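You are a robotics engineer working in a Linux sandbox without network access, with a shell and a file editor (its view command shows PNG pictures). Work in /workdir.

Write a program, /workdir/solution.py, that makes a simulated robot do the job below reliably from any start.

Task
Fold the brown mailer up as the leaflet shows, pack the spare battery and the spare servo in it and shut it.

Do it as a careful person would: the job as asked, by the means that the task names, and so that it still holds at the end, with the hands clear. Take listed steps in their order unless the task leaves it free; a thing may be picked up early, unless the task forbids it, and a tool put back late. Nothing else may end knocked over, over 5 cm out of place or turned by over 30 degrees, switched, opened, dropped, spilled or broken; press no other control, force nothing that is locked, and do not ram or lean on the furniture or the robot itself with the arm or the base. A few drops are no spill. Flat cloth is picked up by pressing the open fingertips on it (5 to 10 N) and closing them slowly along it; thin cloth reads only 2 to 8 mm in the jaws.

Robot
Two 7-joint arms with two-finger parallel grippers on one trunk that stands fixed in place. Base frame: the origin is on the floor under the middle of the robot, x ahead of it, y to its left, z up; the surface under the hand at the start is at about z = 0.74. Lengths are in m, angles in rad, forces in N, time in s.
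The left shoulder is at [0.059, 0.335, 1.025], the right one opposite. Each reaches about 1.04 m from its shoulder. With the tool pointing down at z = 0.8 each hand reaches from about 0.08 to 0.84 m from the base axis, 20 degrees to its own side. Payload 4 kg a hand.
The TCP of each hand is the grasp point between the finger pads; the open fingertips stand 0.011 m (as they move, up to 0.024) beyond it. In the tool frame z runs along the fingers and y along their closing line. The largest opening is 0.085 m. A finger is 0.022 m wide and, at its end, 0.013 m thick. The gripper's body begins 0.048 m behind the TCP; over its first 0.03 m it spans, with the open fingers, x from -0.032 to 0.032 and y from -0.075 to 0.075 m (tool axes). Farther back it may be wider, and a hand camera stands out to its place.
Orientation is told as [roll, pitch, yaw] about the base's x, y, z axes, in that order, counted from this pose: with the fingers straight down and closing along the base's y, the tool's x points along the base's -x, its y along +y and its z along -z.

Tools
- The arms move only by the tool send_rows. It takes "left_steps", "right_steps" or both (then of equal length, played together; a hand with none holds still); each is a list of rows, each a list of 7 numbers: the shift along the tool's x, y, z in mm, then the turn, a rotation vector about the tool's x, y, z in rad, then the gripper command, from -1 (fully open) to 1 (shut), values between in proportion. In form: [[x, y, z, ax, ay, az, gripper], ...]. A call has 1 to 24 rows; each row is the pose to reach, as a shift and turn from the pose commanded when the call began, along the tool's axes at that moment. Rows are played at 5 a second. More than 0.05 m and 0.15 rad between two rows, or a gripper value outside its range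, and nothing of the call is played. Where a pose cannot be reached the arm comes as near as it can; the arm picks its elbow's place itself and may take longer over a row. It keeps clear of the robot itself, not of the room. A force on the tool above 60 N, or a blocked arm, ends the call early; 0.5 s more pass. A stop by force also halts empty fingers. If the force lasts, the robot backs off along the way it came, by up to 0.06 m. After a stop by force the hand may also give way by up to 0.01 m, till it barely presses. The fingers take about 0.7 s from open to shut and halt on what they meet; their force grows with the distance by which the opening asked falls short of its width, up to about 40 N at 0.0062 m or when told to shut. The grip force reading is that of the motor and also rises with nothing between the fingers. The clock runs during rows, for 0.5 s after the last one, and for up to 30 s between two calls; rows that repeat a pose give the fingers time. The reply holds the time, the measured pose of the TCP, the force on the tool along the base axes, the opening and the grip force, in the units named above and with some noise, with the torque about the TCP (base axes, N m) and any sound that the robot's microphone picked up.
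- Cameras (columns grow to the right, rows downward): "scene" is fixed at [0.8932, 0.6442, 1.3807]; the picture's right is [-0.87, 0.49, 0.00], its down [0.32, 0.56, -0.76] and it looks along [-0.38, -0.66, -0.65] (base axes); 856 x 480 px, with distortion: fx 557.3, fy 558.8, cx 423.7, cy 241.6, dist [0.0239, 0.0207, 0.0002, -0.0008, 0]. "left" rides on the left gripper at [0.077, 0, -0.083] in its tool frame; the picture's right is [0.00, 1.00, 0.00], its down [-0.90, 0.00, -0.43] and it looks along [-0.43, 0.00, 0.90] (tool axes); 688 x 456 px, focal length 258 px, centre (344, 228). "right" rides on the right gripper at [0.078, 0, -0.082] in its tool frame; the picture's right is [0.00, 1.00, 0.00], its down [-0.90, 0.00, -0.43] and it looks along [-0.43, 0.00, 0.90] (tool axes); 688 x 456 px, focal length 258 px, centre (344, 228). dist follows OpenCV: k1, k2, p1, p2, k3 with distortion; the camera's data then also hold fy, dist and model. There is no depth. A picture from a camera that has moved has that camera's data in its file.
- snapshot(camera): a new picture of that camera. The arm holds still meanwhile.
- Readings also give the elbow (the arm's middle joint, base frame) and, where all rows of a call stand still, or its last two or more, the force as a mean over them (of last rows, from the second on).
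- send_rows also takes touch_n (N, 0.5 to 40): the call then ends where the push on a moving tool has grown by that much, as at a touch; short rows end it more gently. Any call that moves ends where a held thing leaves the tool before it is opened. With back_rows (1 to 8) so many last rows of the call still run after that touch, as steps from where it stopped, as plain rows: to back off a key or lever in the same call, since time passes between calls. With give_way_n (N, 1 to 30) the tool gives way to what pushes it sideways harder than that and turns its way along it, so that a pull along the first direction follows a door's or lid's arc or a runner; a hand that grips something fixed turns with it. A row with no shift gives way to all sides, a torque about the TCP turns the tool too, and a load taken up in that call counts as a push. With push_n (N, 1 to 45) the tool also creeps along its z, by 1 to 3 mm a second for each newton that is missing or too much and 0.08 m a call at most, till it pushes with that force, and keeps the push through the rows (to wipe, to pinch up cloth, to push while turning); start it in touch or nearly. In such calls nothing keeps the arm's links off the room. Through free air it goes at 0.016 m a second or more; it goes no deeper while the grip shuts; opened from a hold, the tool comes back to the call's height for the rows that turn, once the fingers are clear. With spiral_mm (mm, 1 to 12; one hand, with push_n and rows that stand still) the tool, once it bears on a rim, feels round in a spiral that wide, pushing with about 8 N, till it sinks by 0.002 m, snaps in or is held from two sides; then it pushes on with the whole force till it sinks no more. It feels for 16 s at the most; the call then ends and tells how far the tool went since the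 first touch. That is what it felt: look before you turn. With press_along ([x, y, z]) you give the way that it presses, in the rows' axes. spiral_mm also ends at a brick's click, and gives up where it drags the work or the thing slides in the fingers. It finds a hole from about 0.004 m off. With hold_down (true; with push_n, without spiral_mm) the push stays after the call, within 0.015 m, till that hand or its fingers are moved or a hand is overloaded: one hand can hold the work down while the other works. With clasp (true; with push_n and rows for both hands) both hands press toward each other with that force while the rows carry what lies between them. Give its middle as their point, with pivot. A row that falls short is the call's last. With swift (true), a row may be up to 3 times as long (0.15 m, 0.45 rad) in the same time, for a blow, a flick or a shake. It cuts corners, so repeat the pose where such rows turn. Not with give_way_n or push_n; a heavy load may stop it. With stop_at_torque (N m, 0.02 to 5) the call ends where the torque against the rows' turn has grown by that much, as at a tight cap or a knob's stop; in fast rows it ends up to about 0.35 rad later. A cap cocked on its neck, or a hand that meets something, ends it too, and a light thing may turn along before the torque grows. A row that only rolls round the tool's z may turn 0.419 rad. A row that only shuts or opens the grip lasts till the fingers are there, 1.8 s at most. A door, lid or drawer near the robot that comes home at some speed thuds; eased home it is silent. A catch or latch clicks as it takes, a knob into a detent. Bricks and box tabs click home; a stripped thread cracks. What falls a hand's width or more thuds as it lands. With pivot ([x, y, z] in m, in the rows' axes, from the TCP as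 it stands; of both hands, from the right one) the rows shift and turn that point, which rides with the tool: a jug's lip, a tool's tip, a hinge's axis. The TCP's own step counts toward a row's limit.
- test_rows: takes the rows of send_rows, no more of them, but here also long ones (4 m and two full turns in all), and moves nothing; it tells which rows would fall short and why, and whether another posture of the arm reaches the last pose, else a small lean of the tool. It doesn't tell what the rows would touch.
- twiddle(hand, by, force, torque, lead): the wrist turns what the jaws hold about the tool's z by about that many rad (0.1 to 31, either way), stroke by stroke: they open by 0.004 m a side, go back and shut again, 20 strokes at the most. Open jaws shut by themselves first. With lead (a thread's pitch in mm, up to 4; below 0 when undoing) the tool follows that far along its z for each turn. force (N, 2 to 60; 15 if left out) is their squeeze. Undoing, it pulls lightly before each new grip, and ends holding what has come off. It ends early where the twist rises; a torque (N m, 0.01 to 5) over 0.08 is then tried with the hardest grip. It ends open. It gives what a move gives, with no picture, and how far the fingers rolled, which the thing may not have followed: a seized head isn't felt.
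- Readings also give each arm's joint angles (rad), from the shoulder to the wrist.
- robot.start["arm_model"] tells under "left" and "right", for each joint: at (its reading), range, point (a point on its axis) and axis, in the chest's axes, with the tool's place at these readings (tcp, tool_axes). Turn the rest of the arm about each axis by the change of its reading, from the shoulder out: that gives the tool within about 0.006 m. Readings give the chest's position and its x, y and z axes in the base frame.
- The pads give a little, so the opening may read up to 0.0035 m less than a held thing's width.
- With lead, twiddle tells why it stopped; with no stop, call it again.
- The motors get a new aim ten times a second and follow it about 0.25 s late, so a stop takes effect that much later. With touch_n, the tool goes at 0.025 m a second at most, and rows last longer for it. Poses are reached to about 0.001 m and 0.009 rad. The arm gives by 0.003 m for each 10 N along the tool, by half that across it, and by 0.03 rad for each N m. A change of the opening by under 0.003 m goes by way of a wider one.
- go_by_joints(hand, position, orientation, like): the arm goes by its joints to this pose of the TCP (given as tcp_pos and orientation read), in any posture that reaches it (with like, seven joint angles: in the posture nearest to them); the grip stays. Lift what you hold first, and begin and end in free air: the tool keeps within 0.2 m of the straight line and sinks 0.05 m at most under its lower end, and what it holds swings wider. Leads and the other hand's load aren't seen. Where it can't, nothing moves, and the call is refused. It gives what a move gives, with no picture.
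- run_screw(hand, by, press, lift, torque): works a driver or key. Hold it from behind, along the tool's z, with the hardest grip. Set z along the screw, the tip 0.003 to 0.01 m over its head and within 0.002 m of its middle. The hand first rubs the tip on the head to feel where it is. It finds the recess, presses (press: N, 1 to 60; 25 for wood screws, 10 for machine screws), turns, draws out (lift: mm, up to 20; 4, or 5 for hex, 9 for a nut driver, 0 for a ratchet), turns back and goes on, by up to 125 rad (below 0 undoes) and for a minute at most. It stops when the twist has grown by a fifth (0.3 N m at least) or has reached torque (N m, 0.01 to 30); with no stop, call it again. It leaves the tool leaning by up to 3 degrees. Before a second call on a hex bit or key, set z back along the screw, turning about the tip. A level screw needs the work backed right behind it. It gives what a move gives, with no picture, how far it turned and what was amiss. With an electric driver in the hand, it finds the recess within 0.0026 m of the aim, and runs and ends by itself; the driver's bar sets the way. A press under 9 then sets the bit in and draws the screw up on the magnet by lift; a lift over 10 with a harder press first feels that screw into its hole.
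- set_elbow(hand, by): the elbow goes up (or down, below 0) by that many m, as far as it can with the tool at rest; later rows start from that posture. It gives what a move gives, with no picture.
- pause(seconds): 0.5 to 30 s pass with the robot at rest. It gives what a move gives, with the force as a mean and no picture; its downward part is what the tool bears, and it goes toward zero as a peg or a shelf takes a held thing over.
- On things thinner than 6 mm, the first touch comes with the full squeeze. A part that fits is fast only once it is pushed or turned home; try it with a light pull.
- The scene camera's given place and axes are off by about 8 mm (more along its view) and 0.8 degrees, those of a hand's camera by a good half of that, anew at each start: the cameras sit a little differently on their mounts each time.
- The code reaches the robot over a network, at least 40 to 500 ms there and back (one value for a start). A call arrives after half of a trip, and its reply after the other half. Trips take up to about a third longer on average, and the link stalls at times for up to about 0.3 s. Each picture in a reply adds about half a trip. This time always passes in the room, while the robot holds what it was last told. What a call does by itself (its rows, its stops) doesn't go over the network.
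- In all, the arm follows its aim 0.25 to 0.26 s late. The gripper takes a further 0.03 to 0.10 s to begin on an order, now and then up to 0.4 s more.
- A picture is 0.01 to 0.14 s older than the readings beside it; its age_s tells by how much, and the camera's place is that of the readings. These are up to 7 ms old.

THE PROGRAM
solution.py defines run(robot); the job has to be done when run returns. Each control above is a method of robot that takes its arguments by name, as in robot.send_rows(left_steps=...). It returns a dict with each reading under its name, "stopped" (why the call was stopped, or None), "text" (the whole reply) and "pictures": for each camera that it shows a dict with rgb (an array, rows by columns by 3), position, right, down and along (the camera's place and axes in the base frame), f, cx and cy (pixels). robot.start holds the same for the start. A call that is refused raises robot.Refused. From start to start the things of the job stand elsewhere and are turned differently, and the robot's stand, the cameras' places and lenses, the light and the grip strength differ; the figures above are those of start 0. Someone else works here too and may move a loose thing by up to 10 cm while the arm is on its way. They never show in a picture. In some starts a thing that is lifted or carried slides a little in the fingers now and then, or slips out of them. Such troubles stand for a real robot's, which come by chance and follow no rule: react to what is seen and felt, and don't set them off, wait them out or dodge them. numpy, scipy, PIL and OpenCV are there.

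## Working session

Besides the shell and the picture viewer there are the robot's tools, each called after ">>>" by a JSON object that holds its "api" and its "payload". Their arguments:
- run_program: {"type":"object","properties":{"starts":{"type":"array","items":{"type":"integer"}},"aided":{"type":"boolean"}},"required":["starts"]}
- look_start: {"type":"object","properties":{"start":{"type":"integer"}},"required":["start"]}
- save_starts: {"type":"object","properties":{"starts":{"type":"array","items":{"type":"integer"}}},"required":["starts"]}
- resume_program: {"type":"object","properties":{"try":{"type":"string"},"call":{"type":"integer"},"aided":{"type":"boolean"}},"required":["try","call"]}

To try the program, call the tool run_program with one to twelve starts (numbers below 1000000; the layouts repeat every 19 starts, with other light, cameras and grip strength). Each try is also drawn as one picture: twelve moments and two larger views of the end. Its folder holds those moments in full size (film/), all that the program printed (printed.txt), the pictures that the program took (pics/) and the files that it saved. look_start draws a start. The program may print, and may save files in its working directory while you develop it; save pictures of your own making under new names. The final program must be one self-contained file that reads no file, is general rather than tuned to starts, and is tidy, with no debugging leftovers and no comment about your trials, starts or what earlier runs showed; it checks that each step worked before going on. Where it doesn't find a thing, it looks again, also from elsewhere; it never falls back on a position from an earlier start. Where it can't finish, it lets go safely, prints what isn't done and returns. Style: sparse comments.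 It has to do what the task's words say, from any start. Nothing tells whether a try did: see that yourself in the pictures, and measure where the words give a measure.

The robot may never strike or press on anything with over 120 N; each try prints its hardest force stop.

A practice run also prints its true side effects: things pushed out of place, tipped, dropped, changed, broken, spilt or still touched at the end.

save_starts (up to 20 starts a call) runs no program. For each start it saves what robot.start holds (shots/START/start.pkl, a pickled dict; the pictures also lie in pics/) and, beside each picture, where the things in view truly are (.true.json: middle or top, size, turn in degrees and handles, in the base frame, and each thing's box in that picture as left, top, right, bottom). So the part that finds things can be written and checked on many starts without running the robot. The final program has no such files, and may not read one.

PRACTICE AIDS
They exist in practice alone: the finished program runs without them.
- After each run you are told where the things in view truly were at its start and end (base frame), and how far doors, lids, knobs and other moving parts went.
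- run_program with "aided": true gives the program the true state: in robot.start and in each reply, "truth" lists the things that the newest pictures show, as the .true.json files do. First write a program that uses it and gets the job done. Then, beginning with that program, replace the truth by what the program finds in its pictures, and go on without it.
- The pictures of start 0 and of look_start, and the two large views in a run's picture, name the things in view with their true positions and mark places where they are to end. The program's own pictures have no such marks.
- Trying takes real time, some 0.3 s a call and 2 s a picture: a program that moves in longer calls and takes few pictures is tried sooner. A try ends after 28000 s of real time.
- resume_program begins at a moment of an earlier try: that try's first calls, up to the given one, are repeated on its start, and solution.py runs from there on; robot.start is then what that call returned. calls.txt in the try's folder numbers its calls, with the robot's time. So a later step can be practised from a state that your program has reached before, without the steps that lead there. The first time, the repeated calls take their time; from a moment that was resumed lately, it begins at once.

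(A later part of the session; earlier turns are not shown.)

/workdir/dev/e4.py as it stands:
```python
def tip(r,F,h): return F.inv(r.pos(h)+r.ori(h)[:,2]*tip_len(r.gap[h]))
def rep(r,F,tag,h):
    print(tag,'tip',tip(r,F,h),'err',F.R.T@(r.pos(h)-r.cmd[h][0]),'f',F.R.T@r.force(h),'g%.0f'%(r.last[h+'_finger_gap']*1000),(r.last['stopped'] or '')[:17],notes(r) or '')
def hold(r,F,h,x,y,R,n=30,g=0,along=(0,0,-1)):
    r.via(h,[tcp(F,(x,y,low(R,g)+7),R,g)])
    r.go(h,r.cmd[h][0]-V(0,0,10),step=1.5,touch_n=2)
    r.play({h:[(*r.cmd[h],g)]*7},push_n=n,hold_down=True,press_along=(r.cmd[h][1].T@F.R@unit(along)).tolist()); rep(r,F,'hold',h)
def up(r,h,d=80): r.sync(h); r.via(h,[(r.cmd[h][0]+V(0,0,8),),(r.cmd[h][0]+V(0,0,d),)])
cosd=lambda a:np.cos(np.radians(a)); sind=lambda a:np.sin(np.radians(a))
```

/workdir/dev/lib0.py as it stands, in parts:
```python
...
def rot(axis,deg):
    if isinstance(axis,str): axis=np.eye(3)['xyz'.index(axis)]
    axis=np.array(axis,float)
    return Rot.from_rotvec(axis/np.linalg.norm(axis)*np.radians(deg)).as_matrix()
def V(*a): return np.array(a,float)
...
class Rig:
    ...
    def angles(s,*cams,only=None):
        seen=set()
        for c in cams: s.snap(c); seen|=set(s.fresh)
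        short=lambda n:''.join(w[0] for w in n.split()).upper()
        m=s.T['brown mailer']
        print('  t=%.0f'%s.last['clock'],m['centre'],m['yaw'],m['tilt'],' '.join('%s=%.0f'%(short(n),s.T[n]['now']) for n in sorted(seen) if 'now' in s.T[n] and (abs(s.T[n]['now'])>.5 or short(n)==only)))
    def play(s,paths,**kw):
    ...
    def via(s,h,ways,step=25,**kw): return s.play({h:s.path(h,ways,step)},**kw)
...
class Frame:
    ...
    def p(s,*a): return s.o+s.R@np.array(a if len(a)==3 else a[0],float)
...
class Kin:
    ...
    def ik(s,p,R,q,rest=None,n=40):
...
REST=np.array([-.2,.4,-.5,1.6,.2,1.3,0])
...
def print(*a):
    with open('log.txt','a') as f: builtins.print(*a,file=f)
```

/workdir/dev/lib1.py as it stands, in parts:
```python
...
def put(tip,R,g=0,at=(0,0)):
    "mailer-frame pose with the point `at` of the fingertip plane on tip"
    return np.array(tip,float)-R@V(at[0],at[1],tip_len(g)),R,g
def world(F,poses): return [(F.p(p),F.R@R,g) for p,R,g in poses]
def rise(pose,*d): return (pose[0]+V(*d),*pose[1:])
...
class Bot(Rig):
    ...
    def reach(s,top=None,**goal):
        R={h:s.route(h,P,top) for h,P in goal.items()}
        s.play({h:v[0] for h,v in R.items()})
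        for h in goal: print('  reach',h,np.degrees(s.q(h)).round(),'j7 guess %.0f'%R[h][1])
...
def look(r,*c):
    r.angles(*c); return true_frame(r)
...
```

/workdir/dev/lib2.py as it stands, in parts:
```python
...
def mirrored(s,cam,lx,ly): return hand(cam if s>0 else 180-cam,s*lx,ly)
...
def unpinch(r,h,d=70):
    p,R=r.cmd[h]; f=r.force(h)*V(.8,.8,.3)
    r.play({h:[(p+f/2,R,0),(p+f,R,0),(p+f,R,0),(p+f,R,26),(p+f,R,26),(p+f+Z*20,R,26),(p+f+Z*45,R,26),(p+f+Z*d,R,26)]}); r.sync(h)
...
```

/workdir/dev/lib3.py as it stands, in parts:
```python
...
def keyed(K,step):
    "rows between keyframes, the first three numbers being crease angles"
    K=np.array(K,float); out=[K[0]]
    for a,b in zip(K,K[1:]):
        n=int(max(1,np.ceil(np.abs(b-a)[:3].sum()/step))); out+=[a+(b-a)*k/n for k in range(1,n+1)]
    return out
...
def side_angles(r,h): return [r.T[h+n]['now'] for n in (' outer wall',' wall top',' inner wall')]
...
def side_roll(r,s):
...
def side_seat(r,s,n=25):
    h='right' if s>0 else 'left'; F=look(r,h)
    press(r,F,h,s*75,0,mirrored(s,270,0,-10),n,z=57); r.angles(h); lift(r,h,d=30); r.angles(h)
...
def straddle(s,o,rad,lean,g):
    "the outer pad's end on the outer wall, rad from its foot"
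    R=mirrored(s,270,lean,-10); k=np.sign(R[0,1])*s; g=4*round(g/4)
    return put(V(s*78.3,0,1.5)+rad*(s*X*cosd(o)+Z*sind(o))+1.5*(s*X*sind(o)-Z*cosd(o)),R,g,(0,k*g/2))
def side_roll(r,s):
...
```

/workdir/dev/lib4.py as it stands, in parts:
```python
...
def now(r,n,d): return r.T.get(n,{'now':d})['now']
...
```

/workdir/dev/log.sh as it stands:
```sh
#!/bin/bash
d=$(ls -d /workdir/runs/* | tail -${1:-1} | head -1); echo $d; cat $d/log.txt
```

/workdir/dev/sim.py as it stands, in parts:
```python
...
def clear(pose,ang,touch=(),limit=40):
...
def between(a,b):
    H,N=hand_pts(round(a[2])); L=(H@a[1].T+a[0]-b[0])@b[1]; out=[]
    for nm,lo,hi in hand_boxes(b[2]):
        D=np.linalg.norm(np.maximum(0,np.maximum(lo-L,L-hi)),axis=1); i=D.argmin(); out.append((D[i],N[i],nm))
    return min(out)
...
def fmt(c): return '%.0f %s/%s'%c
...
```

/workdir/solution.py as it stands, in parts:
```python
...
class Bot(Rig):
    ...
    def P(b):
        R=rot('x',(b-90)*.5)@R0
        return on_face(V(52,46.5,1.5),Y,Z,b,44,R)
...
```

```bash
cd /workdir
cat >> dev/lib4.py <<'E'
def ear_grip(s,b,g,back=0):
    "pinch on the back ear, with the back wall at b"
    Q=rot('x',b-90); R=Q@mirrored(s,270,0,-20)
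    return put(V(s*75,46.5,1.5)+Q@V(0,-19,27)-R[:,2]*back,R)[0],R,g
def raise_back(r,s,n=25):
    h='right' if s>0 else 'left'; F=look(r,h); b=now(r,'back wall',60)
    r.reach(**{h:world(F,[ear_grip(s,b,28,50)])[0]}); F=look(r,h)
    r.via(h,world(F,[ear_grip(s,b,g) for g in (28,28,0,0)])); rep(r,F,'pinched',h)
    r.via(h,world(F,[ear_grip(s,a,0) for a in [*np.arange(b,91,5),91]])); rep(r,F,'raised',h); r.angles(h)
    r.play({h:[(*r.cmd[h],0)]*7},push_n=n,hold_down=True,press_along=(r.cmd[h][1].T@-Z).tolist()); rep(r,F,'hold',h); r.angles(h)
E
cat > tmp/t.py <<'E'
exec(open('/workdir/dev/sim.py').read())
for f in ('lib1','lib2','lib3','lib4'): exec(open('/workdir/dev/%s.py'%f).read())
base=dict(front=90,**{k+t:88 for k in ('ear_f','ear_b') for t in ('_l','_r')},outer_l=49,top_l=45,inner_l=48,tuck=6)
F=Frame(457,20,-90); q=REST.copy()
def show(P,ang,touch,H=None,h='right'):
    global q
    q,e=KIN[h].ik(F.p(P[0]),F.R@P[1],q,REST); ang=dict(base,**ang)
    print(P[0],P[2],fmt(clear(P,ang,touch)),'|',H and fmt(between(P,H)),np.degrees(q).round(),'%.3f'%e)
show(ear_grip(1,60,28,50),dict(back=60),())
show(ear_grip(1,60,28),dict(back=60),())
for b in (60,75,91): show(ear_grip(1,b,3),dict(back=b),('ear_b_r',))
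H=ear_grip(1,91,3)
for k in [(45,44,32,44),(70,44,27,44),(91,45,18,40),(91,37,10,38),(91,31,4,32),(91,26,0,20),(91,8,0,8)]: show(straddle(-1,*k),dict(back=90,outer_l=90,top_l=90,inner_l=90),('outer_l','inner_l','top_l'),H,'left')
E
python3 tmp/t.py
cat > dev/e20.py <<'E'
def run(robot):
    r=Bot(robot); r.gap['right']=0
    unpinch(r,'right'); raise_back(r,1)
    side_roll(r,-1); side_seat(r,-1)
    unpinch(r,'right'); r.angles('left','right','scene')
E
cat dev/lib0.py dev/e4.py dev/lib1.py dev/lib2.py dev/lib3.py dev/lib4.py dev/e20.py > solution.py; head -3 runs/039_start18/calls.txt; sed -n 148,156p runs/039_start18/calls.txt
```

```text
[ 75.   56.4 107.3] 28 24 pad/lid | None [ 11.  52. -36.  73.  23.  71. 133.] 0.000
[75.  47.7 58. ] 28 7 pad/back | None [ 10.  56. -36.  77.  26.  65. 131.] 0.000
[75.  47.7 58. ] 3 7 pad/back | None [ 10.  56. -36.  77.  26.  65. 131.] 0.000
[75.  33.  56.4] 3 7 pad/back | None [ 12.  48. -36.  96.  42.  47. 112.] 0.000
[75.  18.4 50.6] 3 7 pad/back | None [ 16.  46. -39. 112.  79.  42.  71.] 0.000
[-103.3   -4.6   61.3] 44 9 pad/ear_f_l | 58 link/link [-10.  40. -23. 126.  98. -16.  73.] 0.000
[-85.   -4.5  71.4] 44 17 pad/ear_f_l | 34 link/link [  0.  36. -19. 124. 112. -14.  51.] 0.000
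[-66.9  -4.4  73.7] 40 3 pad/ear_f_l | 6 link/link [ 18.  33.  -8. 120. 144. -14.  10.] 0.000
[-63.3  -4.2  63.8] 40 1 pad/ear_f_l | 0 link/link [ 27.  34.  -3. 116. 173. -17. -23.] 0.000
[-64.9  -4.1  56.4] 32 1 pad/ear_f_l | 0 link/link [   1.   47.  -50.  112. -115.  -42.  -91.] 0.000
[-69.3  -4.2  51.3] 20 1 pad/ear_b_l | 0 link/link [   3.   49.  -51.  111. -114.  -47.  -92.] 0.000
[-75.7  -4.2  33.4] 8 -1 inknuckle/outer_l | 1 link/link [   3.   51.  -49.  112. -110.  -45.  -95.] 0.000
1 5.4 s send_rows
2 9.3 s send_rows
3 13.9 s send_rows
148 258.3 s snapshot
149 259.3 s send_rows
150 259.4 s snapshot
151 265.0 s pause
152 266.5 s send_rows
153 266.6 s snapshot
154 268.8 s send_rows
155 271.9 s send_rows
156 272.0 s snapshot
```

>>> {"api": "resume_program", "payload": {"try": "039_start18", "call": 152, "aided": true}}

```text
start 18: the program ran to its end; ended at 311 s after 40 calls; force stops 0; side effects: none; picture: runs/045_start18/film.png
truly, at the start (base frame, m): brown mailer middle [0.322, -0.01, 0.741], turned -124.0 degrees; spare battery middle [0.336, -0.24, 0.748], turned -69.0 degrees; brown mailer inside top [0.325, -0.012, 0.743], turned -124.0 degrees; spare servo middle [0.341, -0.321, 0.749], turned -61.0 degrees; brown mailer left outer wall middle [0.38, 0.077, 0.741], turned to -0.0 degrees (shut 90.0, open 0.0); brown mailer left back ear middle [0.434, 0.029, 0.741], turned to 0.0 degrees (shut 90.0, open 0.0); brown mailer back wall middle [0.383, -0.051, 0.741], turned to -0.0 degrees (shut 90.0, open 0.0); brown mailer left wall top middle [0.397, 0.102, 0.741], turned to -0.0 degrees (shut 90.0, open 0.0); brown mailer left front ear middle [0.315, 0.108, 0.741], turned to -0.0 degrees (shut 90.0, open 0.0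); brown mailer left inner wall middle [0.413, 0.126, 0.741], turned to -0.0 degrees (shut 90.0, open 0.0); brown mailer front wall middle [0.262, 0.03, 0.741], turned to 0.0 degrees (shut 90.0, open 0.0); brown mailer left lid wing middle [0.49, -0.019, 0.741], turned to 0.0 degrees (shut 90.0, open 0.0); brown mailer lid middle [0.442, -0.091, 0.741], turned to -0.0 degrees (shut 90.0, open 0.0); brown mailer right back ear middle [0.329, -0.129, 0.741], turned to 0.0 degrees (shut 90.0, open 0.0); brown mailer right outer wall middle [0.264, -0.097, 0.741], turned to -0.0 degrees (shut 90.0, open 0.0); brown mailer right front ear middle [0.21, -0.049, 0.741], turned to -0.0 degrees (shut 90.0, open 0.0)
truly, at the end (base frame, m): brown mailer middle [0.455, 0.017, 0.741], turned -90.0 degrees; spare battery middle [0.336, -0.24, 0.748], turned -69.0 degrees; brown mailer inside top [0.459, 0.017, 0.743], turned -90.0 degrees; spare servo middle [0.341, -0.321, 0.749], turned -61.0 degrees; brown mailer right lid wing middle [0.527, -0.069, 0.836], turned to 0.5 degrees (shut 90.0, open 0.0); brown mailer left inner wall middle [0.455, 0.103, 0.798], turned to 62.3 degrees (shut 90.0, open 0.0); brown mailer right back ear middle [0.489, -0.061, 0.771], turned to 82.3 degrees (shut 90.0, open 0.0); brown mailer left wall top middle [0.455, 0.128, 0.786], turned to 48.0 degrees (shut 90.0, open 0.0); brown mailer left lid wing middle [0.527, 0.103, 0.836], turned to -1.4 degrees (shut 90.0, open 0.0); brown mailer right front ear middle [0.426, -0.061, 0.768], turned to 82.9 degrees (shut 90.0, open 0.0); brown mailer left front ear middle [0.426, 0.093, 0.768], turned to 84.6 degrees (shut 90.0, open 0.0); brown mailer left back ear middle [0.488, 0.094, 0.771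], turned to 83.7 degrees (shut 90.0, open 0.0); brown mailer left outer wall middle [0.455, 0.112, 0.762], turned to 51.2 degrees (shut 90.0, open 0.0); brown mailer lid middle [0.527, 0.017, 0.836], turned to -1.1 degrees (shut 90.0, open 0.0); brown mailer right outer wall middle [0.455, -0.088, 0.742], turned to 0.0 degrees (shut 90.0, open 0.0); brown mailer back wall middle [0.508, 0.017, 0.767], turned to 75.3 degrees (shut 90.0, open 0.0)
truly, parts that move: brown mailer left outer wall turns from 90 (shut) to 0 (open) degrees: -0 at the start, -0 to 90 on the way, 51.2 at the end; brown mailer left back ear turns from 90 (shut) to 0 (open) degrees: 0 at the start, 0 to 89.5 on the way, 83.7 at the end; brown mailer back wall turns from 90 (shut) to 0 (open) degrees: -0 at the start, -0 to 93.2 on the way, 75.3 at the end; brown mailer left wall top turns from 90 (shut) to 0 (open) degrees: -0 at the start, -0 to 79 on the way, 48 at the end; brown mailer left front ear turns from 90 (shut) to 0 (open) degrees: -0 at the start, -0 to 89.5 on the way, 84.6 at the end; brown mailer left inner wall turns from 90 (shut) to 0 (open) degrees: -0 at the start, -0 to 110.6 on the way, 62.3 at the end; brown mailer front wall turns from 90 (shut) to 0 (open) degrees: 0 at the start, 0 to 89.6 on the way, 85.7 at the end; brown mailer left lid wing turns from 90 (shut) to 0 (open) degrees: 0 at the start, -3.5 to 0.1 on the way, -1.4 at the end
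```

```bash
cd /workdir; dev/log.sh | sed -E 's/ (.FE|R.W|RWT)=[0-9]+//g'; ls runs/045_start18/pics | grep png | tr '\n' ' '; tail -5 runs/045_start18/calls.txt
```

```text
/workdir/runs/045_start18
  t=269 [0.456, 0.014, 0.741] -89.0 0 BW=60 FW=86 LBE=84 LIW=48 LOW=51 LWT=48 RBE=82
  reach right [ 10.  52. -36.  73.  23.  71. 134.] j7 guess 152
  t=278 [0.456, 0.014, 0.741] -89.0 0 BW=60 LBE=84 LIW=48 LOW=51 LWT=48 RBE=82 TF=6
pinched tip [75.4 43.2 31.3] err [ 0.4 -0.4 -3.1] f [-0.1  0.3  0. ] g3  
raised tip [74.9 25.4 26.8] err [-0.1 -1.5 -1.4] f [0.  0.5 0.9] g3  
  t=282 [0.456, 0.016, 0.742] -91.0 1 BW=90 FW=86 LIW=48 LWT=48 RBE=88
hold tip [73.9 27.  22. ] err [0. 0. 0.] f [ 3.5 -4.7 23.2] g3  
  t=284 [0.457, 0.016, 0.741] -90.0 0 BW=93 FW=86 LIW=48 LLW=-2 LWT=48 RBE=89
  t=284 [0.457, 0.016, 0.741] -90.0 0 BW=93 FW=86 LIW=48 LLW=-2 LWT=48 RBE=89
roll tip [-63.3  -1.7  51.9] err [-3.  -1.2 -0.7] f [-5.  -0.8  1.1] g41  
  t=290 [0.457, 0.016, 0.742] -90.0 0 BW=92 LBE=89 LIW=59 LLW=-4 LOW=84 LWT=44 RBE=89
roll tip [-63.5  -0.9  33. ] err [-0.2 -0.8 -0.7] f [-0.1  0.3  0.4] g36  
  t=292 [0.457, 0.016, 0.742] -90.0 0 BW=92 LBE=89 LIW=75 LLW=-2 LOW=89 LWT=60 RBE=90
  (left the tool, row 3)
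roll tip [-69.   -0.5  28.1] err [ 0.3 -0.6  0.5] f [-0.4  0.9  3. ] g21  
  t=295 [0.457, 0.016, 0.741] -90.0 0 BW=92 LBE=89 LIW=89 LLW=-2 LOW=90 LWT=70 RBE=90
roll tip [-74.8  -0.8  27.1] err [ 0.5 -0.8  0.6] f [1.  1.2 0.5] g10  
  t=297 [0.457, 0.016, 0.742] -90.0 0 BW=92 LBE=90 LIW=111 LLW=-2 LOW=90 LWT=69 RBE=90
roll tip [-74.8  -0.7  26.8] err [ 0.6 -0.8  6.3] f [ 1.  -2.7  9.9] g10  
  t=298 [0.457, 0.016, 0.741] -90.0 0 BW=92 LBE=90 LIW=110 LLW=-2 LOW=90 LWT=70 RBE=90
roll tip [-75.    0.4  22.3] err [0.5 0.2 7.7] f [-0.5  0.3 14.3] g10  
  t=299 [0.457, 0.016, 0.741] -90.0 0 BW=92 LBE=90 LIW=110 LLW=-1 LOW=90 LWT=70 RBE=90
roll tip [-75.    0.8  17. ] err [0.6 0.6 7.4] f [-0.8 -0.5 12.2] g10  
  t=300 [0.457, 0.016, 0.741] -90.0 0 BW=92 LBE=90 LIW=110 LLW=-1 LOW=90 LWT=70 RBE=90
  t=302 [0.457, 0.016, 0.742] -90.0 0 BW=92 LBE=89 LIW=93 LLW=-1 LOW=89 LWT=69 RBE=90
  t=302 [0.457, 0.016, 0.742] -90.0 0 BW=92 LBE=89 LIW=93 LLW=-1 LOW=89 LWT=69 RBE=90
  reach left [ 25.  32. -13. 110.  23.  33. 126.] j7 guess 144
hold tip [-74.1   0.3  58.2] err [0. 0. 0.] f [-3.4 -5.1 24.7] g0  
  t=307 [0.457, 0.016, 0.741] -90.0 0 BW=92 LBE=89 LIW=72 LLW=-1 LOW=88 LWT=79 RBE=90
  t=308 [0.456, 0.017, 0.742] -89.0 0 BW=92 LBE=89 LIW=70 LLW=-1 LOW=87 LWT=73 RBE=90
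  t=311 [0.455, 0.017, 0.741] -90.0 0 BW=75 LBE=84 LIW=62 LLW=-1 LOW=51 LWT=48 L=-1 RBE=82
194_right.png 197_right.png 201_right.png 203_right.png 204_left.png 207_left.png 209_left.png 213_left.png 215_left.png 217_left.png 219_left.png 221_left.png 223_left.png 224_left.png 228_left.png 230_left.png 232_left.png 233_right.png 235_scene.png 188 308.2 s snapshot
189 310.8 s send_rows
190 310.9 s snapshot
191 311.0 s snapshot
192 311.1 s snapshot
```

```bash
cd /workdir; sed -n 153,170p runs/045_start18/calls.txt | tr '\n' ';'
cat > dev/e20.py <<'E'
def side_roll(r,s):
    h='right' if s>0 else 'left'; F=look(r,h); o,t,i=side_angles(r,h)
    K=[(o-4,44,32,44),(70,45,34,44),(91,47,35,40),(91,47,35,20),(91,44,26,20),(91,41,18,16),(91,39,7,12),(91,37,0,8),(91,30,0,8),(91,22,0,8)]
    P=[straddle(s,*K[0])]
    r.via(h,world(F,[rise(P[0],s*10,0,55),rise(P[0],s*5,0,25),rise(P[0],s*3,0,10)]))
    for a,b in ((0,3),(3,4),(4,5),(5,6),(6,7),(7,8),(8,9)):
        P=[straddle(s,*k) for k in keyed(K[a:b+1],5)]
        r.via(h,world(F,P)); rep(r,F,'roll',h); r.angles(h)
    r.via(h,world(F,[(*rise(P[-1],0,0,8)[:2],8),(*rise(P[-1],0,0,8)[:2],30),(*rise(P[-1],0,0,8)[:2],30),(*rise(P[-1],0,0,80)[:2],30)])); r.angles(h)
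def run(robot):
    r=Bot(robot); r.gap['right']=0
    side_roll(r,-1); side_seat(r,-1)
    unpinch(r,'right'); r.angles('left','right','scene')
E
cat dev/lib0.py dev/e4.py dev/lib1.py dev/lib2.py dev/lib3.py dev/lib4.py dev/e20.py > solution.py
```

```text
153 268.9 s send_rows;154 268.9 s snapshot;155 274.4 s send_rows;156 277.6 s send_rows;157 277.6 s snapshot;158 280.0 s send_rows;159 282.2 s send_rows;160 282.2 s snapshot;161 284.5 s send_rows;162 284.5 s snapshot;163 284.6 s snapshot;164 286.9 s send_rows;165 290.1 s send_rows;166 290.2 s snapshot;167 292.5 s send_rows;168 292.6 s snapshot;169 294.1 s send_rows;170 295.4 s send_rows;
```

>>> {"api": "resume_program", "payload": {"try": "045_start18", "call": 161, "aided": true}}

```text
start 18: the program crashed; ended at 285 s after 1 calls; force stops 0; side effects: mailer lid is still touched; mailer right back ear is still touched; picture: runs/046_start18/film.png
truly, at the start (base frame, m): brown mailer middle [0.322, -0.01, 0.741], turned -124.0 degrees; spare battery middle [0.336, -0.24, 0.748], turned -69.0 degrees; brown mailer inside top [0.325, -0.012, 0.743], turned -124.0 degrees; spare servo middle [0.341, -0.321, 0.749], turned -61.0 degrees; brown mailer left outer wall middle [0.38, 0.077, 0.741], turned to -0.0 degrees (shut 90.0, open 0.0); brown mailer left back ear middle [0.434, 0.029, 0.741], turned to 0.0 degrees (shut 90.0, open 0.0); brown mailer back wall middle [0.383, -0.051, 0.741], turned to -0.0 degrees (shut 90.0, open 0.0); brown mailer left wall top middle [0.397, 0.102, 0.741], turned to -0.0 degrees (shut 90.0, open 0.0); brown mailer left front ear middle [0.315, 0.108, 0.741], turned to -0.0 degrees (shut 90.0, open 0.0); brown mailer left inner wall middle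 [0.413, 0.126, 0.741], turned to -0.0 degrees (shut 90.0, open 0.0); brown mailer front wall middle [0.262, 0.03, 0.741], turned to 0.0 degrees (shut 90.0, open 0.0); brown mailer left lid wing middle [0.49, -0.019, 0.741], turned to 0.0 degrees (shut 90.0, open 0.0); brown mailer lid middle [0.442, -0.091, 0.741], turned to -0.0 degrees (shut 90.0, open 0.0); brown mailer right back ear middle [0.329, -0.129, 0.741], turned to 0.0 degrees (shut 90.0, open 0.0); brown mailer right outer wall middle [0.264, -0.097, 0.741], turned to -0.0 degrees (shut 90.0, open 0.0); brown mailer right front ear middle [0.21, -0.049, 0.741], turned to -0.0 degrees (shut 90.0, open 0.0)
truly, at the end (base frame, m): brown mailer middle [0.456, 0.016, 0.741], turned -90.0 degrees; spare battery middle [0.336, -0.24, 0.748], turned -69.0 degrees; brown mailer inside top [0.46, 0.016, 0.743], turned -90.0 degrees; spare servo middle [0.341, -0.321, 0.749], turned -61.0 degrees; brown mailer right back ear middle [0.481, -0.059, 0.765], turned to 89.4 degrees (shut 90.0, open 0.0); brown mailer right front ear middle [0.427, -0.061, 0.768], turned to 82.9 degrees (shut 90.0, open 0.0); brown mailer right outer wall middle [0.455, -0.089, 0.742], turned to 0.8 degrees (shut 90.0, open 0.0); brown mailer left lid wing middle [0.498, 0.101, 0.839], turned to -1.5 degrees (shut 90.0, open 0.0); brown mailer right lid wing middle [0.496, -0.07, 0.839], turned to 0.5 degrees (shut 90.0, open 0.0); brown mailer left inner wall middle [0.456, 0.106, 0.803], turned to 48.1 degrees (shut 90.0, open 0.0); brown mailer right wall top middle [0.455, -0.119, 0.742], turned to 0.0 degrees (shut 90.0, open 0.0); brown mailer back wall middle [0.501, 0.016, 0.768], turned to 93.2 degrees (shut 90.0, open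 0.0); brown mailer left wall top middle [0.456, 0.128, 0.786], turned to 47.9 degrees (shut 90.0, open 0.0); brown mailer lid middle [0.497, 0.016, 0.839], turned to -0.1 degrees (shut 90.0, open 0.0); brown mailer right inner wall middle [0.455, -0.148, 0.743], turned to -0.0 degrees (shut 90.0, open 0.0); brown mailer front wall middle [0.407, 0.016, 0.767], turned to 85.7 degrees (shut 90.0, open 0.0)
truly, parts that move: brown mailer left outer wall turns from 90 (shut) to 0 (open) degrees: -0 at the start, -0 to 51.3 on the way, 50.9 at the end; brown mailer left back ear turns from 90 (shut) to 0 (open) degrees: 0 at the start, 0 to 83.7 on the way, 83.6 at the end; brown mailer back wall turns from 90 (shut) to 0 (open) degrees: -0 at the start, -0 to 93.2 on the way, 93.2 at the end; brown mailer left wall top turns from 90 (shut) to 0 (open) degrees: -0 at the start, -0 to 48.1 on the way, 47.9 at the end; brown mailer left front ear turns from 90 (shut) to 0 (open) degrees: -0 at the start, -0 to 85.5 on the way, 84.6 at the end; brown mailer left inner wall turns from 90 (shut) to 0 (open) degrees: -0 at the start, -0 to 48.2 on the way, 48.1 at the end; brown mailer front wall turns from 90 (shut) to 0 (open) degrees: 0 at the start, 0 to 89.6 on the way, 85.7 at the end; brown mailer left lid wing turns from 90 (shut) to 0 (open) degrees: 0 at the start, -1.5 to 0.1 on the way, -1.5 at the end
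Traceback (most recent call last):
  File "solution.py", line 421, in run
    side_roll(r,-1); side_seat(r,-1)
    ~~~~~~~~~^^^^^^
  File "solution.py", line 411, in side_roll
    h='right' if s>0 else 'left'; F=look(r,h); o,t,i=side_angles(r,h)
                                                     ~~~~~~~~~~~^^^^^
  File "solution.py", line 303, in side_angles
    def side_angles(r,h): return [r.T[h+n]['now'] for n in (' outer wall',' wall top',' inner wall')]
                                  ~~~^^^^^
KeyError: 'left outer wall'
```

```bash
cd /workdir; dev/log.sh | sed -E 's/ (.FE|R.W|RWT|LLW|RBE)=[-0-9]+//g'; tail -5 runs/046_start18/calls.txt
```

```text
/workdir/runs/046_start18
  t=285 [0.456, 0.016, 0.741] -90.0 0 BW=93 FW=86 LIW=48 LWT=48
158 280.0 s send_rows
159 282.3 s send_rows
160 282.3 s snapshot
161 284.6 s send_rows
162 284.6 s snapshot
```

```bash
cd /workdir; sed -i "s/F=look(r,h); o,t,i=side_angles(r,h)/F=look(r,h); o=50/" dev/e20.py
cat dev/lib0.py dev/e4.py dev/lib1.py dev/lib2.py dev/lib3.py dev/lib4.py dev/e20.py > solution.py
```

```text
(no output)
```

>>> {"api": "resume_program", "payload": {"try": "045_start18", "call": 161, "aided": true}}

```text
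start 18: the program ran to its end; ended at 310 s after 29 calls; force stops 0; side effects: none; picture: runs/047_start18/film.png
truly, at the start (base frame, m): brown mailer middle [0.322, -0.01, 0.741], turned -124.0 degrees; spare battery middle [0.336, -0.24, 0.748], turned -69.0 degrees; brown mailer inside top [0.325, -0.012, 0.743], turned -124.0 degrees; spare servo middle [0.341, -0.321, 0.749], turned -61.0 degrees; brown mailer left outer wall middle [0.38, 0.077, 0.741], turned to -0.0 degrees (shut 90.0, open 0.0); brown mailer left back ear middle [0.434, 0.029, 0.741], turned to 0.0 degrees (shut 90.0, open 0.0); brown mailer back wall middle [0.383, -0.051, 0.741], turned to -0.0 degrees (shut 90.0, open 0.0); brown mailer left wall top middle [0.397, 0.102, 0.741], turned to -0.0 degrees (shut 90.0, open 0.0); brown mailer left front ear middle [0.315, 0.108, 0.741], turned to -0.0 degrees (shut 90.0, open 0.0); brown mailer left inner wall middle [0.413, 0.126, 0.741], turned to -0.0 degrees (shut 90.0, open 0.0); brown mailer front wall middle [0.262, 0.03, 0.741], turned to 0.0 degrees (shut 90.0, open 0.0); brown mailer left lid wing middle [0.49, -0.019, 0.741], turned to 0.0 degrees (shut 90.0, open 0.0); brown mailer lid middle [0.442, -0.091, 0.741], turned to -0.0 degrees (shut 90.0, open 0.0); brown mailer right back ear middle [0.329, -0.129, 0.741], turned to 0.0 degrees (shut 90.0, open 0.0); brown mailer right outer wall middle [0.264, -0.097, 0.741], turned to -0.0 degrees (shut 90.0, open 0.0); brown mailer right front ear middle [0.21, -0.049, 0.741], turned to -0.0 degrees (shut 90.0, open 0.0)
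truly, at the end (base frame, m): brown mailer middle [0.454, 0.012, 0.742], turned -90.0 degrees; spare battery middle [0.336, -0.24, 0.748], turned -69.0 degrees; brown mailer inside top [0.458, 0.012, 0.743], turned -90.0 degrees; spare servo middle [0.341, -0.321, 0.749], turned -61.0 degrees; brown mailer left inner wall middle [0.453, 0.099, 0.8], turned to 57.5 degrees (shut 90.0, open 0.0); brown mailer right lid wing middle [0.526, -0.073, 0.836], turned to 0.5 degrees (shut 90.0, open 0.0); brown mailer right back ear middle [0.488, -0.065, 0.771], turned to 82.3 degrees (shut 90.0, open 0.0); brown mailer left wall top middle [0.453, 0.124, 0.786], turned to 48.0 degrees (shut 90.0, open 0.0); brown mailer left lid wing middle [0.526, 0.099, 0.836], turned to -1.4 degrees (shut 90.0, open 0.0); brown mailer right front ear middle [0.425, -0.065, 0.768], turned to 82.9 degrees (shut 90.0, open 0.0); brown mailer left front ear middle [0.424, 0.089, 0.768], turned to 84.6 degrees (shut 90.0, open 0.0); brown mailer lid middle [0.526, 0.013, 0.836], turned to -0.9 degrees (shut 90.0, open 0.0); brown mailer left back ear middle [0.487, 0.09, 0.771], turned to 83.7 degrees (shut 90.0, open 0.0); brown mailer left outer wall middle [0.453, 0.108, 0.762], turned to 51.0 degrees (shut 90.0, open 0.0); brown mailer right outer wall middle [0.454, -0.093, 0.742], turned to -0.0 degrees (shut 90.0, open 0.0); brown mailer back wall middle [0.507, 0.013, 0.767], turned to 75.4 degrees (shut 90.0, open 0.0)
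truly, parts that move: brown mailer left outer wall turns from 90 (shut) to 0 (open) degrees: -0 at the start, -0 to 90.1 on the way, 51 at the end; brown mailer left back ear turns from 90 (shut) to 0 (open) degrees: 0 at the start, 0 to 89.5 on the way, 83.7 at the end; brown mailer back wall turns from 90 (shut) to 0 (open) degrees: -0 at the start, -0 to 93.2 on the way, 75.4 at the end; brown mailer left wall top turns from 90 (shut) to 0 (open) degrees: -0 at the start, -0 to 80.1 on the way, 48 at the end; brown mailer left front ear turns from 90 (shut) to 0 (open) degrees: -0 at the start, -0 to 89.5 on the way, 84.6 at the end; brown mailer left inner wall turns from 90 (shut) to 0 (open) degrees: -0 at the start, -0 to 100.1 on the way, 57.5 at the end; brown mailer front wall turns from 90 (shut) to 0 (open) degrees: 0 at the start, 0 to 85.7 on the way, 85.7 at the end; brown mailer left lid wing turns from 90 (shut) to 0 (open) degrees: 0 at the start, -3.7 to 0 on the way, -1.4 at the end
```

```bash
cd /workdir; dev/log.sh | sed -E 's/ (.FE|R.W|RWT|LLW|RBE)=[-0-9]+//g'; tail -5 runs/047_start18/calls.txt
```

```text
/workdir/runs/047_start18
  t=285 [0.456, 0.016, 0.741] -90.0 0 BW=93 FW=86 LIW=48 LWT=48
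roll tip [-70.5  -1.7  53.8] err [ 0.2 -1.2 -0.4] f [ 1.  -0.4  1.3] g20  
  t=290 [0.455, 0.015, 0.742] -90.0 0 BW=92 LBE=90 LIW=62 LOW=90 LWT=41
roll tip [-70.4  -0.8  50. ] err [-0.4 -0.4  0.1] f [-1.2 -1.2  3.3] g21  
  t=292 [0.456, 0.016, 0.741] -90.0 0 BW=92 LBE=89 LIW=61 LOW=89 LWT=56
roll tip [-71.6  -0.3  44.3] err [ 0.  -0.2 -0.7] f [-1.1 -0.4  3.9] g17  
  t=294 [0.456, 0.016, 0.741] -90.0 0 BW=92 LBE=89 LIW=80 LOW=89 LWT=66
roll tip [-73.8   0.1  42. ] err [-0.6  0.1  0.7] f [-0.9 -1.   6.7] g11  
  t=295 [0.456, 0.016, 0.741] -90.0 0 BW=92 LBE=89 LIW=99 LOW=89 LWT=73
roll tip [-74.2  -0.2  41.2] err [ 0.9 -0.2  2.7] f [ 0.1 -2.8  9.7] g12  
  t=296 [0.456, 0.016, 0.741] -90.0 0 BW=92 LBE=89 LIW=100 LOW=89 LWT=73
roll tip [-74.2   0.4  39.3] err [1.  0.2 7.7] f [-1.8 -2.5 15.7] g12  
  t=298 [0.456, 0.016, 0.741] -90.0 0 BW=92 LBE=89 LIW=100 LOW=89 LWT=73
roll tip [-73.7   1.7  32.4] err [1.6 1.5 8.8] f [-2.4 -1.9 18.6] g12  
  t=299 [0.456, 0.016, 0.741] -90.0 0 BW=92 LBE=89 LIW=100 LOW=89 LWT=73
  t=301 [0.455, 0.016, 0.742] -90.0 0 BW=92 LIW=81 LOW=88 LWT=71 L=-1
  t=301 [0.455, 0.016, 0.742] -90.0 0 BW=92 LIW=81 LOW=88 LWT=71 L=-1
  reach left [ 29.  32.  -9. 110.  20.  32. 127.] j7 guess 144
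hold tip [-73.9  -1.   58.2] err [0. 0. 0.] f [-3.6 -5.1 26.1] g0  
  t=306 [0.456, 0.016, 0.741] -90.0 0 BW=92 LBE=89 LIW=62 LOW=87 LWT=80
  t=307 [0.455, 0.016, 0.742] -90.0 0 BW=92 LBE=89 LIW=62 LOW=86 LWT=73
  t=310 [0.454, 0.012, 0.742] -90.0 0 BW=75 LBE=84 LIW=58 LOW=51 LWT=48 L=-1
186 307.1 s snapshot
187 309.6 s send_rows
188 309.6 s snapshot
189 309.7 s snapshot
190 309.9 s snapshot
```

```bash
cd /workdir; cat > dev/e20.py <<'E'
def run(robot):
    r=Bot(robot); r.gap['right']=0; h='right'; s=1
    F=look(r,'left','right'); r.T.setdefault('left outer wall',{'now':50,'at':0})
    r.via(h,world(F,[rise(ear_grip(s,a,0),0,0,-3) for a in [*np.arange(60,88,5),88,88]])); rep(r,F,'raised',h); r.angles(h)
    side_roll(r,-1); side_seat(r,-1)
    unpinch(r,'right'); r.angles('left','right','scene')
E
cat dev/lib0.py dev/e4.py dev/lib1.py dev/lib2.py dev/lib3.py dev/lib4.py dev/e20.py > solution.py
```

```text
(no output)
```

>>> {"api": "resume_program", "payload": {"try": "045_start18", "call": 158, "aided": true}}

```text
start 18: the program ran to its end; ended at 308 s after 33 calls; force stops 0; side effects: none; picture: runs/048_start18/film.png
truly, at the start (base frame, m): brown mailer middle [0.322, -0.01, 0.741], turned -124.0 degrees; spare battery middle [0.336, -0.24, 0.748], turned -69.0 degrees; brown mailer inside top [0.325, -0.012, 0.743], turned -124.0 degrees; spare servo middle [0.341, -0.321, 0.749], turned -61.0 degrees; brown mailer left outer wall middle [0.38, 0.077, 0.741], turned to -0.0 degrees (shut 90.0, open 0.0); brown mailer left back ear middle [0.434, 0.029, 0.741], turned to 0.0 degrees (shut 90.0, open 0.0); brown mailer back wall middle [0.383, -0.051, 0.741], turned to -0.0 degrees (shut 90.0, open 0.0); brown mailer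 left wall top middle [0.397, 0.102, 0.741], turned to -0.0 degrees (shut 90.0, open 0.0); brown mailer left front ear middle [0.315, 0.108, 0.741], turned to -0.0 degrees (shut 90.0, open 0.0); brown mailer left inner wall middle [0.413, 0.126, 0.741], turned to -0.0 degrees (shut 90.0, open 0.0); brown mailer front wall middle [0.262, 0.03, 0.741], turned to 0.0 degrees (shut 90.0, open 0.0); brown mailer left lid wing middle [0.49, -0.019, 0.741], turned to 0.0 degrees (shut 90.0, open 0.0); brown mailer lid middle [0.442, -0.091, 0.741], turned to -0.0 degrees (shut 90.0, open 0.0); brown mailer right back ear middle [0.329, -0.129, 0.741], turned to 0.0 degrees (shut 90.0, open 0.0); brown mailer right outer wall middle [0.264, -0.097, 0.741], turned to -0.0 degrees (shut 90.0, open 0.0); brown mailer right front ear middle [0.21, -0.049, 0.741], turned to -0.0 degrees (shut 90.0, open 0.0)
truly, at the end (base frame, m): brown mailer middle [0.471, 0.022, 0.741], turned -101.0 degrees; spare battery middle [0.336, -0.24, 0.748], turned -69.0 degrees; brown mailer inside top [0.475, 0.021, 0.743], turned -101.0 degrees; spare servo middle [0.341, -0.321, 0.749], turned -61.0 degrees; brown mailer right lid wing middle [0.503, -0.072, 0.84], turned to 0.5 degrees (shut 90.0, open 0.0); brown mailer left wall top middle [0.484, 0.096, 0.794], turned to 94.8 degrees (shut 90.0, open 0.0); brown mailer left lid wing middle [0.535, 0.097, 0.839], turned to 0.1 degrees (shut 90.0, open 0.0); brown mailer left outer wall middle [0.485, 0.099, 0.768], turned to 89.4 degrees (shut 90.0, open 0.0); brown mailer left inner wall middle [0.484, 0.092, 0.768], turned to 84.4 degrees (shut 90.0, open 0.0); brown mailer left front ear middle [0.456, 0.101, 0.768], turned to 89.3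 degrees (shut 90.0, open 0.0); brown mailer lid middle [0.519, 0.013, 0.839], turned to 0.5 degrees (shut 90.0, open 0.0); brown mailer left back ear middle [0.511, 0.091, 0.767], turned to 89.3 degrees (shut 90.0, open 0.0); brown mailer right back ear middle [0.483, -0.061, 0.767], turned to 79.2 degrees (shut 90.0, open 0.0); brown mailer tuck flap middle [0.518, 0.013, 0.907], turned to 5.5 degrees (shut 90.0, open 0.0); brown mailer right front ear middle [0.428, -0.049, 0.768], turned to 82.9 degrees (shut 90.0, open 0.0); brown mailer front wall middle [0.423, 0.031, 0.768], turned to 85.1 degrees (shut 90.0, open 0.0)
truly, parts that move: brown mailer left outer wall turns from 90 (shut) to 0 (open) degrees: -0 at the start, -0 to 90.5 on the way, 89.4 at the end; brown mailer left back ear turns from 90 (shut) to 0 (open) degrees: 0 at the start, 0 to 90.1 on the way, 89.3 at the end; brown mailer back wall turns from 90 (shut) to 0 (open) degrees: -0 at the start, -0 to 88.2 on the way, 88.2 at the end; brown mailer left wall top turns from 90 (shut) to 0 (open) degrees: -0 at the start, -0 to 94.8 on the way, 94.8 at the end; brown mailer left front ear turns from 90 (shut) to 0 (open) degrees: -0 at the start, -0 to 90.1 on the way, 89.3 at the end; brown mailer left inner wall turns from 90 (shut) to 0 (open) degrees: -0 at the start, -0 to 109.6 on the way, 84.4 at the end; brown mailer front wall turns from 90 (shut) to 0 (open) degrees: 0 at the start, 0 to 89.6 on the way, 85.1 at the end; brown mailer left lid wing turns from 90 (shut) to 0 (open) degrees: 0 at the start, 0 to 0.1 on the way, 0.1 at the end
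```

```bash
cd /workdir; dev/log.sh | sed -E 's/ (.FE|R.W|RWT|LLW|RBE)=[-0-9]+//g'; tail -5 runs/048_start18/calls.txt
```

```text
/workdir/runs/048_start18
  t=280 [0.456, 0.014, 0.742] -90.0 0 BW=60 LBE=84 LIW=48 LWT=48
raised tip [74.4 27.9 28.5] err [-0.7 -0.5  2.3] f [ 0.2  1.1 -0.8] g3  
  t=282 [0.457, 0.016, 0.743] -91.0 1 BW=87 FW=86 LIW=48 LWT=48
  t=282 [0.457, 0.016, 0.742] -91.0 1 BW=87 FW=86 LIW=48 LWT=48
roll tip [-60.5  -0.9  51.3] err [-0.5 -0.4 -1.4] f [-0.8 -0.5 -0.5] g41  
  t=288 [0.457, 0.015, 0.742] -90.0 1 BW=87 LBE=89 LIW=50 LOW=88 LWT=50
roll tip [-63.9   0.1  33.6] err [-0.6  0.1 -0.1] f [-1.9  1.   1.1] g30  
  t=290 [0.456, 0.015, 0.742] -90.0 0 BW=88 LBE=89 LIW=69 LOW=90 LWT=70
roll tip [-70.    0.2  27.9] err [-0.6  0.2  0.3] f [ 0.5 -0.9  1.3] g20  
  t=291 [0.456, 0.015, 0.742] -90.0 0 BW=88 LBE=89 LIW=82 LOW=89 LWT=79
roll tip [-74.7   0.4  27.5] err [0.6 0.4 1. ] f [0.1 2.2 4.1] g10  
  t=293 [0.456, 0.016, 0.742] -90.0 0 BW=88 LBE=90 LIW=110 LOW=90 LWT=71
roll tip [-74.6   0.8  25.9] err [0.8 0.6 5.3] f [ 0.2 -0.2 10.5] g10  ['heard: click']
  t=294 [0.456, 0.015, 0.742] -90.0 0 BW=88 LBE=89 LIW=100 LOW=90 LWT=81
roll tip [-74.3   1.   20. ] err [1.2 0.8 5.4] f [-0.2 -0.4 11.5] g10  
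  t=295 [0.456, 0.015, 0.742] -90.0 0 BW=88 LBE=89 LIW=99 LOW=90 LWT=82
roll tip [-75.5  -1.1   9.3] err [ 0.1 -1.1 -0.2] f [1.7 1.3 0.7] g10  
  t=296 [0.458, 0.016, 0.742] -91.0 0 BW=88 FW=85 LBE=89 LIW=98 LOW=90 LWT=83
  t=299 [0.47, 0.022, 0.742] -100.0 0 BW=88 LIW=97 LOW=90 LWT=82
  t=299 [0.47, 0.022, 0.742] -100.0 0 BW=88 LIW=97 LOW=90 LWT=82
  reach left [ 21.  34. -15. 107.  22.  33. 139.] j7 guess 158
hold tip [-73.6   0.7  56.7] err [0. 0. 0.] f [-2.  -6.3 24. ] g0  
  t=303 [0.47, 0.022, 0.742] -100.0 1 BW=88 LBE=90 LIW=85 LOW=90 LWT=94
  t=305 [0.47, 0.022, 0.742] -100.0 1 BW=88 LBE=89 LIW=84 LOW=89 LWT=95
  t=307 [0.471, 0.022, 0.741] -101.0 0 FW=85 LBE=89 LIW=84 LOW=89 LWT=95 TF=6
187 304.9 s snapshot
188 307.4 s send_rows
189 307.5 s snapshot
190 307.6 s snapshot
191 307.7 s snapshot
```

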